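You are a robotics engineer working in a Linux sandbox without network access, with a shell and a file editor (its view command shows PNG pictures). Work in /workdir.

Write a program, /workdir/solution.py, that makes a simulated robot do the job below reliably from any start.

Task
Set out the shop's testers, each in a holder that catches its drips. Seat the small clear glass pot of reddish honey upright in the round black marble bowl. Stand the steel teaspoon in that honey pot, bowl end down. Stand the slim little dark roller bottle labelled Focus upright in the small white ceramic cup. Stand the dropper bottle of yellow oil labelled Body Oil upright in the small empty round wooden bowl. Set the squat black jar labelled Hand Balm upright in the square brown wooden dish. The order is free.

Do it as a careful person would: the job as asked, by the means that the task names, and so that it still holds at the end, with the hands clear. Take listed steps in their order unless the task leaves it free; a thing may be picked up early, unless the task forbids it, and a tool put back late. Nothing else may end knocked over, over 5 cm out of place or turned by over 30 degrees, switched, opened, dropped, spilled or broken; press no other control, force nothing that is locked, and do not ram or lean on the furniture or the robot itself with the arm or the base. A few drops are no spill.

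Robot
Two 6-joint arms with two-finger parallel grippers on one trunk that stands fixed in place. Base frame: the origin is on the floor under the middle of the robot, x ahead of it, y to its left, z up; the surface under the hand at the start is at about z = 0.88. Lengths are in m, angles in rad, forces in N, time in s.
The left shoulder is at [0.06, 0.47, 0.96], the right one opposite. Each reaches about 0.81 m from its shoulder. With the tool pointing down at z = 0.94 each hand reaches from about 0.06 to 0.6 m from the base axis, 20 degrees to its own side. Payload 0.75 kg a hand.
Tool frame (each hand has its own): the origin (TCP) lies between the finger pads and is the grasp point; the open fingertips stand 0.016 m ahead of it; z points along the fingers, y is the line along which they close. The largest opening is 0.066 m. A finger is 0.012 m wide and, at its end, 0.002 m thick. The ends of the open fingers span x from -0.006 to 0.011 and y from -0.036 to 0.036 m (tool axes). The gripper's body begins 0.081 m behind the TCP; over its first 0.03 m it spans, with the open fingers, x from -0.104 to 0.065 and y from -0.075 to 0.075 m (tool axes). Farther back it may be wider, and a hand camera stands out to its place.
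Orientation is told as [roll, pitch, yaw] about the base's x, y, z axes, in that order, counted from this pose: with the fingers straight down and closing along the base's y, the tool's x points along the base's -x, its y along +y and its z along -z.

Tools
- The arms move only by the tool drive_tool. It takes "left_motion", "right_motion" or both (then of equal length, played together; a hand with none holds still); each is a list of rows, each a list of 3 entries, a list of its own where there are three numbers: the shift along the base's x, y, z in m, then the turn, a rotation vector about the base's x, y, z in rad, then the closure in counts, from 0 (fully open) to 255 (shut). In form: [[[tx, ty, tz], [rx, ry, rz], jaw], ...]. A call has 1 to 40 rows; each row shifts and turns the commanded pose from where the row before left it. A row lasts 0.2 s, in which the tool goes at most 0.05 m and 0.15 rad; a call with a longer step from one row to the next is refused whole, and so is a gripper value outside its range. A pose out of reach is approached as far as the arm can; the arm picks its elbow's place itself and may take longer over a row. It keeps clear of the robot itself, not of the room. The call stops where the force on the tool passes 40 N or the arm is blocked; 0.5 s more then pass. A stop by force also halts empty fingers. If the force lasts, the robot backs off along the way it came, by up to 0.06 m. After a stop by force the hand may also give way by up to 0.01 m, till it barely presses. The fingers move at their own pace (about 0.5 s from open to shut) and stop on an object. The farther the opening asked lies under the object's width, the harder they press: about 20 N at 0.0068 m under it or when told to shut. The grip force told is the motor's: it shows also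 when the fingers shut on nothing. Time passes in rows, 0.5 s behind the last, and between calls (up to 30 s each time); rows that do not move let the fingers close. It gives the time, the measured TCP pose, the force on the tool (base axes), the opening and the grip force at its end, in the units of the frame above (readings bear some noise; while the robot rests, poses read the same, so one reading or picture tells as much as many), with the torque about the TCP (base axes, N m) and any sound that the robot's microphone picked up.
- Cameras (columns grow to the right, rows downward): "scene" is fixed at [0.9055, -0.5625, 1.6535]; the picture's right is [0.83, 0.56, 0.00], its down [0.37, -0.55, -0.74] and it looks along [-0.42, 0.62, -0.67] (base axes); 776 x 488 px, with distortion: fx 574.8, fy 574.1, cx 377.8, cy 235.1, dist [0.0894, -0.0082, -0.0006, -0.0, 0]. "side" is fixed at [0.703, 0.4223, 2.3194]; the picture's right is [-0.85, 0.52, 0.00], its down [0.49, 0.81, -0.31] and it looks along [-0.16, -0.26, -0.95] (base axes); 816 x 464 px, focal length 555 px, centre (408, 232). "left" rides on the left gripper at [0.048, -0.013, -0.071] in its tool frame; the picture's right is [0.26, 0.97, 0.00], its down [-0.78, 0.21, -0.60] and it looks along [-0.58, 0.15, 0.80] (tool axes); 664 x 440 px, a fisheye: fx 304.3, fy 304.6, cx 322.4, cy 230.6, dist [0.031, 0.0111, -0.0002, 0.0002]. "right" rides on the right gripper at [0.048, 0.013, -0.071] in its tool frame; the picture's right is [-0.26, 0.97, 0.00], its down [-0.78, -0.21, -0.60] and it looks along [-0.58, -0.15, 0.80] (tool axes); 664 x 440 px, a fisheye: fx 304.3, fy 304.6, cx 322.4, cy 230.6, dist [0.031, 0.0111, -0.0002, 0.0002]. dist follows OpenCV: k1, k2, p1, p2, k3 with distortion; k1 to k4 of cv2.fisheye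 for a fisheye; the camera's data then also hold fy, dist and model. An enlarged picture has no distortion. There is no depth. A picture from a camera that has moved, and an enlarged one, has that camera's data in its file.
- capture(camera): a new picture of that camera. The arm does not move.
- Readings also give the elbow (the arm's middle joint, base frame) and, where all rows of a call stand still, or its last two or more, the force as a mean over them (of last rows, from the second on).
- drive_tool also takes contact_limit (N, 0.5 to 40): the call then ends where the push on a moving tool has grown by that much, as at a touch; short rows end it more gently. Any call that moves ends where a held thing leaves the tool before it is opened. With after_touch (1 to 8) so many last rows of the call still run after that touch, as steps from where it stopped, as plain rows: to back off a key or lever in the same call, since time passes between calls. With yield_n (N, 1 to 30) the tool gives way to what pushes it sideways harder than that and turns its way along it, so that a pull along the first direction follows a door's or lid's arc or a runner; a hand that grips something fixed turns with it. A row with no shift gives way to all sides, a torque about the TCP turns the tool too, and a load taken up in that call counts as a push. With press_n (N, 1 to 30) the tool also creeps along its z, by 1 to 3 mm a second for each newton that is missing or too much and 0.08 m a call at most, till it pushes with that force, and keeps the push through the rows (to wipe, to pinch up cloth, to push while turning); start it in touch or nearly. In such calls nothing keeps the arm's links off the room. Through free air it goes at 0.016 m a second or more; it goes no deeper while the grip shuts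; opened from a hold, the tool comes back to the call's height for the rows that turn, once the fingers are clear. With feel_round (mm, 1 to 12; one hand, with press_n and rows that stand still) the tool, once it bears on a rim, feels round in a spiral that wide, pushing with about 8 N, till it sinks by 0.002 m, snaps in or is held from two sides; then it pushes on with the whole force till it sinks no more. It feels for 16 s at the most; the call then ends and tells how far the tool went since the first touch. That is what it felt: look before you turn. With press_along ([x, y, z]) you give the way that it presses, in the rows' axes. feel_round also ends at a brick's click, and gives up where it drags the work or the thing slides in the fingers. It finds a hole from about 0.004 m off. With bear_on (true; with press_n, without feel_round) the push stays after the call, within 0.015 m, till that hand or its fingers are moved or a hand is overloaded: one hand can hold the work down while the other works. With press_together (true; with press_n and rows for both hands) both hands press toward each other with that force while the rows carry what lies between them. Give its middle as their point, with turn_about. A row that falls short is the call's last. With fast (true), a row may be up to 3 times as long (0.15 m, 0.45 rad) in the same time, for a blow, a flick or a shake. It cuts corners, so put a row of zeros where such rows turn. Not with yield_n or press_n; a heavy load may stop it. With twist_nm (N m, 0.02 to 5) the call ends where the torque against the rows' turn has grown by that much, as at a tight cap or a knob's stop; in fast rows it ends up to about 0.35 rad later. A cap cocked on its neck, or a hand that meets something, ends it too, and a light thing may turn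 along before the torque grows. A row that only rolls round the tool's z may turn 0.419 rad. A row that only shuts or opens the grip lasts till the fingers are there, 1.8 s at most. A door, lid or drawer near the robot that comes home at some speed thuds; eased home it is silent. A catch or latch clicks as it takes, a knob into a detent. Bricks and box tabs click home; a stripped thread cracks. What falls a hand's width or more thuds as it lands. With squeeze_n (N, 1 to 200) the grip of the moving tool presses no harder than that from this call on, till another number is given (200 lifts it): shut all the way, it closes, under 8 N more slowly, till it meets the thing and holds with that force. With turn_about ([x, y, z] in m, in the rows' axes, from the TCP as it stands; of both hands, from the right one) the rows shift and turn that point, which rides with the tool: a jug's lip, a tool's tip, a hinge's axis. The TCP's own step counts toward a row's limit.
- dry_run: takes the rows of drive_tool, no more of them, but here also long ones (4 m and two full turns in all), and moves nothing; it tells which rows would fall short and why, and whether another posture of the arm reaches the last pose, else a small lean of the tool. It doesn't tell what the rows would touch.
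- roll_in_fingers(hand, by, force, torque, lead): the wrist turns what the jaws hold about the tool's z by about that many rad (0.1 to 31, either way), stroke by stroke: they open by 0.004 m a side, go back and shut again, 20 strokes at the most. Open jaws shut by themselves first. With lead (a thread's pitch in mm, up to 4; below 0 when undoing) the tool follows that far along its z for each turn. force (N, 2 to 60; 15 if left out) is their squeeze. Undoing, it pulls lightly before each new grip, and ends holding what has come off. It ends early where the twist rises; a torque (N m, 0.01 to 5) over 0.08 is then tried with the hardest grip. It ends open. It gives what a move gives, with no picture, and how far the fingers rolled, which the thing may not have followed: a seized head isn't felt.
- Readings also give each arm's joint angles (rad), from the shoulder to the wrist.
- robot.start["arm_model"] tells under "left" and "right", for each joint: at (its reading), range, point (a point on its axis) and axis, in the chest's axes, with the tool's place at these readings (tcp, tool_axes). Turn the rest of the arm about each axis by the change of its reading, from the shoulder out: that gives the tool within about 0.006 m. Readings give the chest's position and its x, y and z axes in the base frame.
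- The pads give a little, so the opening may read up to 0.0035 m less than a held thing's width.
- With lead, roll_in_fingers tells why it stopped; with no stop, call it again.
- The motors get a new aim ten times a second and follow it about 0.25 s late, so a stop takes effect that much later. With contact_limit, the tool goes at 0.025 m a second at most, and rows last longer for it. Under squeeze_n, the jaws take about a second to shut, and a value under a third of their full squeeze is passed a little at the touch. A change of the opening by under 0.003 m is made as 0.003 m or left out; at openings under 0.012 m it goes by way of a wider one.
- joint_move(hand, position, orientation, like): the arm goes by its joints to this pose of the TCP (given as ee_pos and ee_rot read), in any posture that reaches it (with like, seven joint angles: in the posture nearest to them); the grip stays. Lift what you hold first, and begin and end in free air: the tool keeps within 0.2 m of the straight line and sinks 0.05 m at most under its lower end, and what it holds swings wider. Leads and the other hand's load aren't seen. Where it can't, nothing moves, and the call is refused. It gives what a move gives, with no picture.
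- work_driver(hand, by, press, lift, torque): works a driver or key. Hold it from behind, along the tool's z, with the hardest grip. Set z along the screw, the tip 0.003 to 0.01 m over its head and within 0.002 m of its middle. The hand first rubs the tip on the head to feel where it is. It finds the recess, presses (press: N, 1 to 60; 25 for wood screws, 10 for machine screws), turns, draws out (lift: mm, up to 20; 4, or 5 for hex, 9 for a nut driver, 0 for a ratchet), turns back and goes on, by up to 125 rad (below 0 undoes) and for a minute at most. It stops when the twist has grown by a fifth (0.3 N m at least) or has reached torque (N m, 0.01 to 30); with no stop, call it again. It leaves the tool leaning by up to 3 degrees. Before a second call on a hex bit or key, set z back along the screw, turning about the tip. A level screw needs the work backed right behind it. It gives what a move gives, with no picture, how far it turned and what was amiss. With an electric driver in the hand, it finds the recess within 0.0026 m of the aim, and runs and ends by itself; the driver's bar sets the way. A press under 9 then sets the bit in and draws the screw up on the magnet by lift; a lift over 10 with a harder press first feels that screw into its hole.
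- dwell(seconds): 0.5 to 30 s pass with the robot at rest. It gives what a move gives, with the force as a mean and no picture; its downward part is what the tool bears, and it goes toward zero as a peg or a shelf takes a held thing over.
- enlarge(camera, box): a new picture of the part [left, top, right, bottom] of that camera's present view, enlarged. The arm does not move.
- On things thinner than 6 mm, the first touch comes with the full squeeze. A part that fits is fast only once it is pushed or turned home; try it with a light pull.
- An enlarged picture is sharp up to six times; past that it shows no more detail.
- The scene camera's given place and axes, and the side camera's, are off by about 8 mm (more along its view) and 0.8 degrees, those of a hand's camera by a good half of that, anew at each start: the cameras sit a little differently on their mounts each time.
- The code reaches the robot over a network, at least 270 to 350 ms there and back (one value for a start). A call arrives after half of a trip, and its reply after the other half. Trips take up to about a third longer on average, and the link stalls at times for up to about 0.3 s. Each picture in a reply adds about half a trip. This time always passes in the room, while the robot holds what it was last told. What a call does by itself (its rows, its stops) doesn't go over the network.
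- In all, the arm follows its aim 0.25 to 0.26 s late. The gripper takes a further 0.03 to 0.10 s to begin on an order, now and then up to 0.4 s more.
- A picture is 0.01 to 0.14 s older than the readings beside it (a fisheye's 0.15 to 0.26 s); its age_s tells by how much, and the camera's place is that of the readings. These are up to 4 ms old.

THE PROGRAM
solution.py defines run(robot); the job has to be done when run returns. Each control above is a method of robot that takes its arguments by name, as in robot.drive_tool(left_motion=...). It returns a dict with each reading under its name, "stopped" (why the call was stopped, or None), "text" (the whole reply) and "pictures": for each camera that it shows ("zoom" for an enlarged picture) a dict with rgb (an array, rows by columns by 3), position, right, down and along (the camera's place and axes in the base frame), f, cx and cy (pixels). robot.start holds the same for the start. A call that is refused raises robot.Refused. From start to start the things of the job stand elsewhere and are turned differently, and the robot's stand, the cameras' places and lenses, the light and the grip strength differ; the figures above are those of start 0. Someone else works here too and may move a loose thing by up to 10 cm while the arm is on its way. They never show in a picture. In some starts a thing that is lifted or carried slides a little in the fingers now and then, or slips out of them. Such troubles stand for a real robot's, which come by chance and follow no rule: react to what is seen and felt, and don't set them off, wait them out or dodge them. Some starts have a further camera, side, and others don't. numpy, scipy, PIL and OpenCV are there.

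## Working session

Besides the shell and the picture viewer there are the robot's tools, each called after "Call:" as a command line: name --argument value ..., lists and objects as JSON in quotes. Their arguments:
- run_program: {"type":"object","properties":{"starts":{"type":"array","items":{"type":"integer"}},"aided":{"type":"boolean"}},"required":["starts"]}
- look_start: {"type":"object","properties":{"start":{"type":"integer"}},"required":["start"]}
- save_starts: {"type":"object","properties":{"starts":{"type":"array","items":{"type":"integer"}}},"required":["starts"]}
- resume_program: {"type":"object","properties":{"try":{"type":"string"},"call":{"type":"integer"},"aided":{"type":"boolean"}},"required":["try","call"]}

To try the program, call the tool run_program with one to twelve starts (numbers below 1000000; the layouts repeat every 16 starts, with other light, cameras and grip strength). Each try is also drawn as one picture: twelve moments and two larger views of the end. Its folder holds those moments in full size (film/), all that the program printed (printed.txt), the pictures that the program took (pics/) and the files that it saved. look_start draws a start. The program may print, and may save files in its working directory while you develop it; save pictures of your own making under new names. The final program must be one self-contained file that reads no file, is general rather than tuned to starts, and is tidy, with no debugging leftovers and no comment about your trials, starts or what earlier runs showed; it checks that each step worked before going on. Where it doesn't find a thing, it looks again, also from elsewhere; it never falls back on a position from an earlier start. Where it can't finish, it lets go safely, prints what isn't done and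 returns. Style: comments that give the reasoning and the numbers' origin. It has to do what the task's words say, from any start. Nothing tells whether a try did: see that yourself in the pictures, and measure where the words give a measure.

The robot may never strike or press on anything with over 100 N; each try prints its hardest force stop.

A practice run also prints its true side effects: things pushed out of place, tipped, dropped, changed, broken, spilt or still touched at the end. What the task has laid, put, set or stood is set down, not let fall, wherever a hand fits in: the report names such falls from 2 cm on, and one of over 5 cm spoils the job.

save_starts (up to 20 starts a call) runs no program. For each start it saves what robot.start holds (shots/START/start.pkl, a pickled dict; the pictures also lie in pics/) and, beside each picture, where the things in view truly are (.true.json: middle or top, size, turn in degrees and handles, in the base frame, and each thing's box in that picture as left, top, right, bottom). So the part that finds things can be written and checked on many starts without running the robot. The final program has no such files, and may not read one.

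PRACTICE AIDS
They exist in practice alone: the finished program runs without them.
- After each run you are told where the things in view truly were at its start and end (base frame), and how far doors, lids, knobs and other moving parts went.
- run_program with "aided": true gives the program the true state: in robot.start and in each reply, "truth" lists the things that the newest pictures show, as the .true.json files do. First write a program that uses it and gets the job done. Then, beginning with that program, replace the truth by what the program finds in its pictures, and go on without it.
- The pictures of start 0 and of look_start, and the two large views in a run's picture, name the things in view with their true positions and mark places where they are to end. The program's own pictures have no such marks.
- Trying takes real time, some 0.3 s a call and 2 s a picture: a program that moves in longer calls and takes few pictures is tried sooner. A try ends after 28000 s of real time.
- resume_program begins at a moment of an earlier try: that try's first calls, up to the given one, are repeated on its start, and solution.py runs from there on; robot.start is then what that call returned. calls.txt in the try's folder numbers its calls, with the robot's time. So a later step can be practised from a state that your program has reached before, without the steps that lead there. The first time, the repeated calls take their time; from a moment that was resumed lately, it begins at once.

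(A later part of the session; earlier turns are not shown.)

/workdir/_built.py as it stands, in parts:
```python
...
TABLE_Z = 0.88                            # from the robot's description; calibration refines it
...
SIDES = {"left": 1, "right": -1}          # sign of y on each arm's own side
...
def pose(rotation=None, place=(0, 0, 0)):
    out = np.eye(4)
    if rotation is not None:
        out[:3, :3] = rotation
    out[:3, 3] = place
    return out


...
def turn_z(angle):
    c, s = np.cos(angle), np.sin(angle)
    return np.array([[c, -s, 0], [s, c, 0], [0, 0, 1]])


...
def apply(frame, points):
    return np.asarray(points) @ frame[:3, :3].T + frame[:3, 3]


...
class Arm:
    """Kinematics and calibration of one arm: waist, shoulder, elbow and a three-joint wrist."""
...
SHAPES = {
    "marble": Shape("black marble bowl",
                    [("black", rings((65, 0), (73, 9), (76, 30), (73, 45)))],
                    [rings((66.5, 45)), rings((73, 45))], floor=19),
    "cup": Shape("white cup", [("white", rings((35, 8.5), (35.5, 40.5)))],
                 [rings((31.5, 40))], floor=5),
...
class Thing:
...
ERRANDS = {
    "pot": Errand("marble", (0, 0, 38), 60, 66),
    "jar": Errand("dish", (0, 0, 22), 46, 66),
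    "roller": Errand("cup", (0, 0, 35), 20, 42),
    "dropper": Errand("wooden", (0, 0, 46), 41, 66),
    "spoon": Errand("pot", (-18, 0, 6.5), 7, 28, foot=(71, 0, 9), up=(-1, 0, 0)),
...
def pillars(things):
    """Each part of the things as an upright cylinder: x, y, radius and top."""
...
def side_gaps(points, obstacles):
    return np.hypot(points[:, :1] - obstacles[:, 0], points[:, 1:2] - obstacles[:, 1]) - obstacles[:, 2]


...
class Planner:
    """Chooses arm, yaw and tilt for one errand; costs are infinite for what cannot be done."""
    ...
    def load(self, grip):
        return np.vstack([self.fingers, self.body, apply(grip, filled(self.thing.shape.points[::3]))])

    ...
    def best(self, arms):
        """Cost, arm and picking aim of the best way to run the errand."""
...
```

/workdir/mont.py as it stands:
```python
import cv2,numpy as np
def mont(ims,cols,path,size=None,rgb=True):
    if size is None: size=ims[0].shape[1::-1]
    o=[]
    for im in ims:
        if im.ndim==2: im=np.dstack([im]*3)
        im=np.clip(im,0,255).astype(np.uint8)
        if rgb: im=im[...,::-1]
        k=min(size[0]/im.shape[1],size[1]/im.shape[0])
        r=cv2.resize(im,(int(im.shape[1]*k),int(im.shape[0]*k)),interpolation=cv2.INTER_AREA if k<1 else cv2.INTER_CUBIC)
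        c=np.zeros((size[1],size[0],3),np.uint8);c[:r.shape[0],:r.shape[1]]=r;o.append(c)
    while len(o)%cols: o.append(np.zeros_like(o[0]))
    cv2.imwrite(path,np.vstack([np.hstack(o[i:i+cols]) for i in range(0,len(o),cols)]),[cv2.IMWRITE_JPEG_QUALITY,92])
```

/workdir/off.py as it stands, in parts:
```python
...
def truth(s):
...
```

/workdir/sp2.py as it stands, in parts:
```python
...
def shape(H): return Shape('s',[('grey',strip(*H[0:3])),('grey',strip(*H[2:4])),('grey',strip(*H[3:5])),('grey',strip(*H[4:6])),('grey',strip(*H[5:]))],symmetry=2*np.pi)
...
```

View /workdir/start0/pics/000_scene.png

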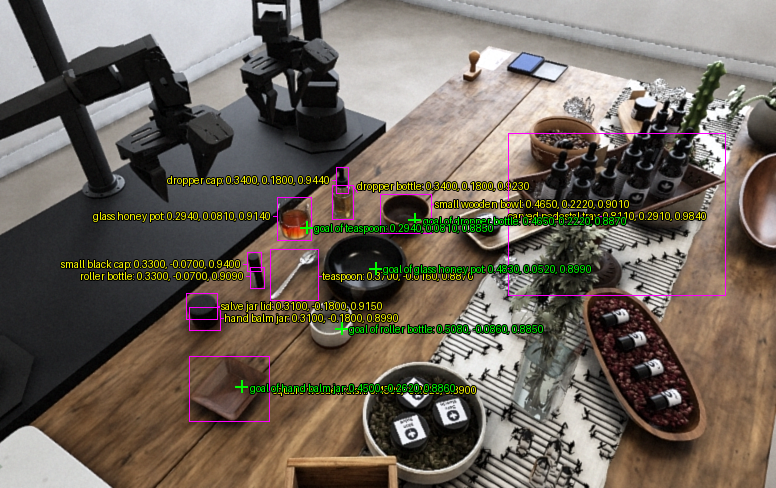

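```bash
cd /workdir && cat fr4.py; python - <<'E'
import json,glob
for s in (0,5,9):
    T={}
    for f in glob.glob(f'shots/{s}/pics/*.true.json'):
        for t in json.load(open(f))['things']:
            T.setdefault(t['name'],t)
    print(s,[(k,[round(x,2) for x in (t.get('top') or t.get('centre'))]) for k,t in T.items()])
E
```

```text
from fr2 import *
for run in sys.argv[1:]:
    for side in SIDES:
        a,C0,R=data(run,side)
        q=np.array([r['q'] for r in R]); dq=np.array([r['dq'] for r in R])/DEG; short=np.array([r['n']<9 for r in R]); held=np.array([r['jaw']==255 for r in R])
        E=[a.chain(x) for x in q]; re=np.array([np.linalg.norm(e[0][:2]-a.shoulder[:2])*np.sign(x[1]+a.crank) for e,x in zip(E,q)]); rw=np.array([np.linalg.norm(e[1][:2]-a.shoulder[:2]) for e in E])
        def leads(x):
            C=pose(turn_y(np.pi),C0[:3,3]+x); return np.array([a.joints(pose(r['Rs']@C[:3,:3],C[:3,3]+r['sh']))-r['q'] for r in R])/DEG
        mov=(np.abs(dq)>.3)&short[:,None]&~held[:,None]; sg=np.sign(dq)
        def res(x):
            L=leads(x[:3]); m=x[3:9]*sg+x[9:15]*[0,1,1,0,1,0]
            m[:,1]+=(x[15]+x[16]*sg[:,1])*(rw-.4)
            return np.r_[((L-m)*mov).ravel(),(L*[1,0,0,1,1,1]*.2).ravel()]
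        f=least_squares(res,np.zeros(17),loss='soft_l1',f_scale=.2)
        print(run,side[0],'off',f.x[:3]/MM,'play',f.x[3:9],'sag',f.x[[10,11,13]],'slope',f.x[15:],'res',np.sqrt((f.fun[:mov.size].reshape(-1,6)**2).sum(0)/mov.sum(0)))
0 [('glass honey pot', [0.29, 0.08, 0.91]), ('black marble bowl', [0.48, 0.05, 0.9]), ('roller bottle', [0.33, -0.07, 0.91]), ('cup', [0.51, -0.09, 0.89]), ('dropper bottle', [0.34, 0.18, 0.92]), ('small bowl', [0.47, 0.22, 0.89]), ('hand balm jar', [0.31, -0.18, 0.9]), ('square wooden dish', [0.45, -0.26, 0.89]), ('teaspoon', [0.37, -0.02, 0.89]), ('honey pot', [0.29, 0.08, 0.89]), ('carved pedestal tray', [0.81, 0.29, 0.98]), ('small black cap', [0.33, -0.07, 0.94]), ('dropper cap', [0.34, 0.18, 0.94]), ('salve jar lid', [0.31, -0.18, 0.92]), ('small wooden bowl', [0.47, 0.22, 0.9])]
5 [('glass honey pot', [0.34, 0.05, 0.91]), ('black marble bowl', [0.49, 0.05, 0.9]), ('roller bottle', [0.33, -0.12, 0.91]), ('cup', [0.46, -0.15, 0.89]), ('dropper bottle', [0.34, 0.13, 0.92]), ('small bowl', [0.38, 0.25, 0.89]), ('hand balm jar', [0.31, -0.23, 0.9]), ('square wooden dish', [0.43, -0.28, 0.89]), ('teaspoon', [0.26, -0.02, 0.89]), ('honey pot', [0.34, 0.05, 0.89]), ('carved pedestal tray', [0.81, 0.24, 0.98]), ('dropper cap', [0.34, 0.13, 0.94]), ('small black cap', [0.33, -0.12, 0.94]), ('salve jar lid', [0.31, -0.23, 0.92]), ('small wooden bowl', [0.38, 0.25, 0.9])]
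9 [('glass honey pot', [0.34, 0.09, 0.91]), ('black marble bowl', [0.46, 0.05, 0.9]), ('roller bottle', [0.33, -0.07, 0.91]), ('cup', [0.41, -0.11, 0.89]), ('dropper bottle', [0.34, 0.18, 0.92]), ('small bowl', [0.45, 0.21, 0.89]), ('hand balm jar', [0.31, -0.18, 0.9]), ('square wooden dish', [0.41, -0.31, 0.89]), ('teaspoon', [0.3, 0.01, 0.89]), ('honey pot', [0.34, 0.09, 0.89]), ('carved pedestal tray', [0.81, 0.29, 0.98]), ('dropper cap', [0.34, 0.18, 0.94]), ('salve jar lid', [0.31, -0.18, 0.92]), ('small black cap', [0.33, -0.07, 0.94]), ('white ceramic cup', [0.41, -0.11, 0.9])]
```

```bash
cd /workdir && cat fr2.py | head -30; python fr4.py 006_start1 006_start3 006_start4 006_start6 2>&1 | tail -8
```

```text
from fr import *
np.set_printoptions(precision=2,suppress=True,linewidth=160)
def data(run,side):
    start,calls,notes=pickle.load(open(f'runs/{run}/log.pkl','rb'))
    a=Arm(side,start); C0=a.read.copy(); Rs=np.eye(3); sh0=np.zeros(3); R=[]; q0=a.joints(a.read)
    for i,(n,k,r) in enumerate(calls):
        if n!='drive_tool' or side+'_motion' not in k: continue
        for sh,sp,j in k[side+'_motion']: Rs=turn(sp)@Rs; sh0=sh0+sh
        a.take_readings(r); q=a.joints(a.read); J=[]
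        for j in range(6):
            T=a.chain(q+1e-5*np.eye(6)[j])[2]; J.append(np.r_[T[:3,3]-a.read[:3,3],Rotation.from_matrix(T[:3,:3]@a.read[:3,:3].T).as_rotvec()]/1e-5)
        tau=np.array(J)@np.r_[r[side+'_force'],r[side+'_ft_torque']]
        R.append(dict(i=i+1,Rs=Rs,sh=sh0,q=q,dq=q-q0,tau=tau,n=len(k[side+'_motion']),rad=np.linalg.norm(a.read[:2,3]-a.shoulder[:2]),jaw=k[side+'_motion'][-1][2])); q0=q
    return a,C0,R
if __name__=='__main__':
  PP=[]
  for run in sys.argv[1:]:
    for side in SIDES:
        a,C0,R=data(run,side)
        def leads(x):
            C=nudged(C0,x); return np.array([a.joints(pose(r['Rs']@C[:3,:3],C[:3,3]+r['sh']))-r['q'] for r in R])/DEG
        tau=np.array([r['tau'] for r in R]); dq=np.array([r['dq'] for r in R])/DEG; rad=np.array([r['rad'] for r in R])
        f=least_squares(lambda x:(leads(x[:6])+tau*x[6:12]-x[12:18]-rad[:,None]*x[18:]*[0,1,1,0,0,0]).ravel(),np.zeros(24),loss='soft_l1',f_scale=.1)
        L=leads(f.x[:6]); print(run,side,'off',f.x[:3]/DEG,f.x[3:6]/MM,'deg/Nm',f.x[6:12],'res',f.fun.reshape(-1,6).std(0))
        short=np.array([r['n']<8 for r in R])
        for nm,sg in (('+',1),('-',-1)):
            print('  ',nm,*[f'{np.median(L[short&(sg*dq[:,j]>.15),j]):6.2f}({np.std(L[short&(sg*dq[:,j]>.15),j]):.2f})' for j in range(6)])
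        PP.append((L,dq,rad,tau))
  L,dq,rad,tau=PP[-1]
  plot([(range(len(L)),L[:,j],col(dq[:,j]),f'joint {j}') for j in range(6)],'v/fr.png',H=130)
006_start1 l off [-0.44  3.6   6.27] play [0.5  0.9  0.44 0.28 0.28 0.15] sag [-1.23  0.09 -0.11] slope [-5.35  3.76] res [0.38 0.16 0.34 0.57 0.23 0.59]
006_start1 r off [ 2.44 -6.24  9.97] play [-0.49  0.86  0.59 -0.12  0.53 -0.02] sag [-1.56 -0.15  0.09] slope [-2.66  4.08] res [0.   0.15 0.27 0.39 0.34 0.27]
006_start3 l off [-1.62  7.5  11.1 ] play [ 0.11  1.63  0.67 -0.36  0.32 -0.08] sag [-2.59  0.58  0.14] slope [-21.24  27.29] res [0.37 0.08 0.26 0.5  0.13 0.39]
006_start3 r off [ 0.13 -3.56  4.14] play [ 0.21  1.    0.59 -0.03  0.4  -0.07] sag [-1.02 -0.27  0.06] slope [-3.94  1.3 ] res [0.23 0.17 0.39 0.28 0.3  0.4 ]
006_start4 l off [2.66 5.93 8.82] play [-0.26  1.28  0.58 -0.02  0.24 -0.06] sag [-1.77 -0.13 -0.05] slope [-6.7   6.16] res [0.48 0.13 0.28 0.6  0.18 0.35]
006_start4 r off [-1.27 -5.85  4.17] play [0.03 1.07 0.48 0.21 0.31 0.06] sag [-1.38  0.2  -0.12] slope [-5.15  2.67] res [0.34 0.25 0.34 0.42 0.22 0.43]
006_start6 l off [-1.01  5.32 10.33] play [-0.05  1.16  0.55  0.89  0.32  0.55] sag [-1.93 -0.42  0.78] slope [-4.77  3.35] res [0.19 1.12 1.16 1.03 0.64 1.04]
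006_start6 r off [ 1.71 -2.65  4.02] play [-0.36  0.95  0.51 -0.02  0.23 -0.09] sag [-1.04 -0.53  0.21] slope [-4.9   1.44] res [0.   0.14 0.25 0.42 0.23 0.34]
```

```bash
cd /workdir && cat > t14.py <<'E'
from off import *
S=load(); globals().update({k:v for k,v in S.__dict__.items() if k[0]!='_'})
np.set_printoptions(precision=2,suppress=True,linewidth=160)
rng=np.random.default_rng(int(sys.argv[1])); bad=0; n=0; t0=time.time()
while time.time()-t0<250:
    s=rng.integers(16)
    start=pickle.load(open(f'shots/{s}/start.pkl','rb')); arms=[Arm(k,start) for k in SIDES]; T=truth(s)
    things={n:Thing(n) for n in SHAPES}
    for k,t in things.items(): t.frame=pose(turn_z(T[k][1]),[*T[k][0],TABLE_Z])
    name=rng.choice(list(ERRANDS))
    for k in ERRANDS:
        if k==name: break
        H=things[ERRANDS[k].holder]; things[k].frame=H.frame@pose(place=[0,0,H.shape.floor])
    mv=name if rng.random()<.6 or name=='spoon' else ERRANDS[name].holder
    t=things[mv]; f0=t.frame
    for _ in range(100):
        a=rng.uniform(0,2*np.pi); t.frame=pose(turn_z(rng.uniform(-.5,.5))@f0[:3,:3],f0[:3,3]+rng.uniform(.05,.1)*np.array([np.cos(a),np.sin(a),0]))
        P=apply(t.frame,t.shape.points)
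        if side_gaps(P,pillars(o for o in things.values() if o is not t)).min()>.012 and P[:,0].min()>.2 and P[:,0].max()<.62: break
    c,arm,aim=Planner(things[name],things).best(arms); n+=1
    if arm is None:
        bad+=1; print(s,name,mv,f0[:2,3],t.frame[:2,3],'holder',things[ERRANDS[name].holder].frame[:2,3],'gap',side_gaps(P,pillars(o for o in things.values() if o is not t)).min().round(3))
print(bad,n)
E
(OMP_NUM_THREADS=1 python t14.py 1 > /tmp/a1 & OMP_NUM_THREADS=1 python t14.py 2 > /tmp/a2; wait; cat /tmp/a1 /tmp/a2)
```

```text
0 180
15 spoon spoon [ 0.36 -0.12] [ 0.41 -0.18] holder [ 0.56 -0.07] gap 0.023
1 174
```

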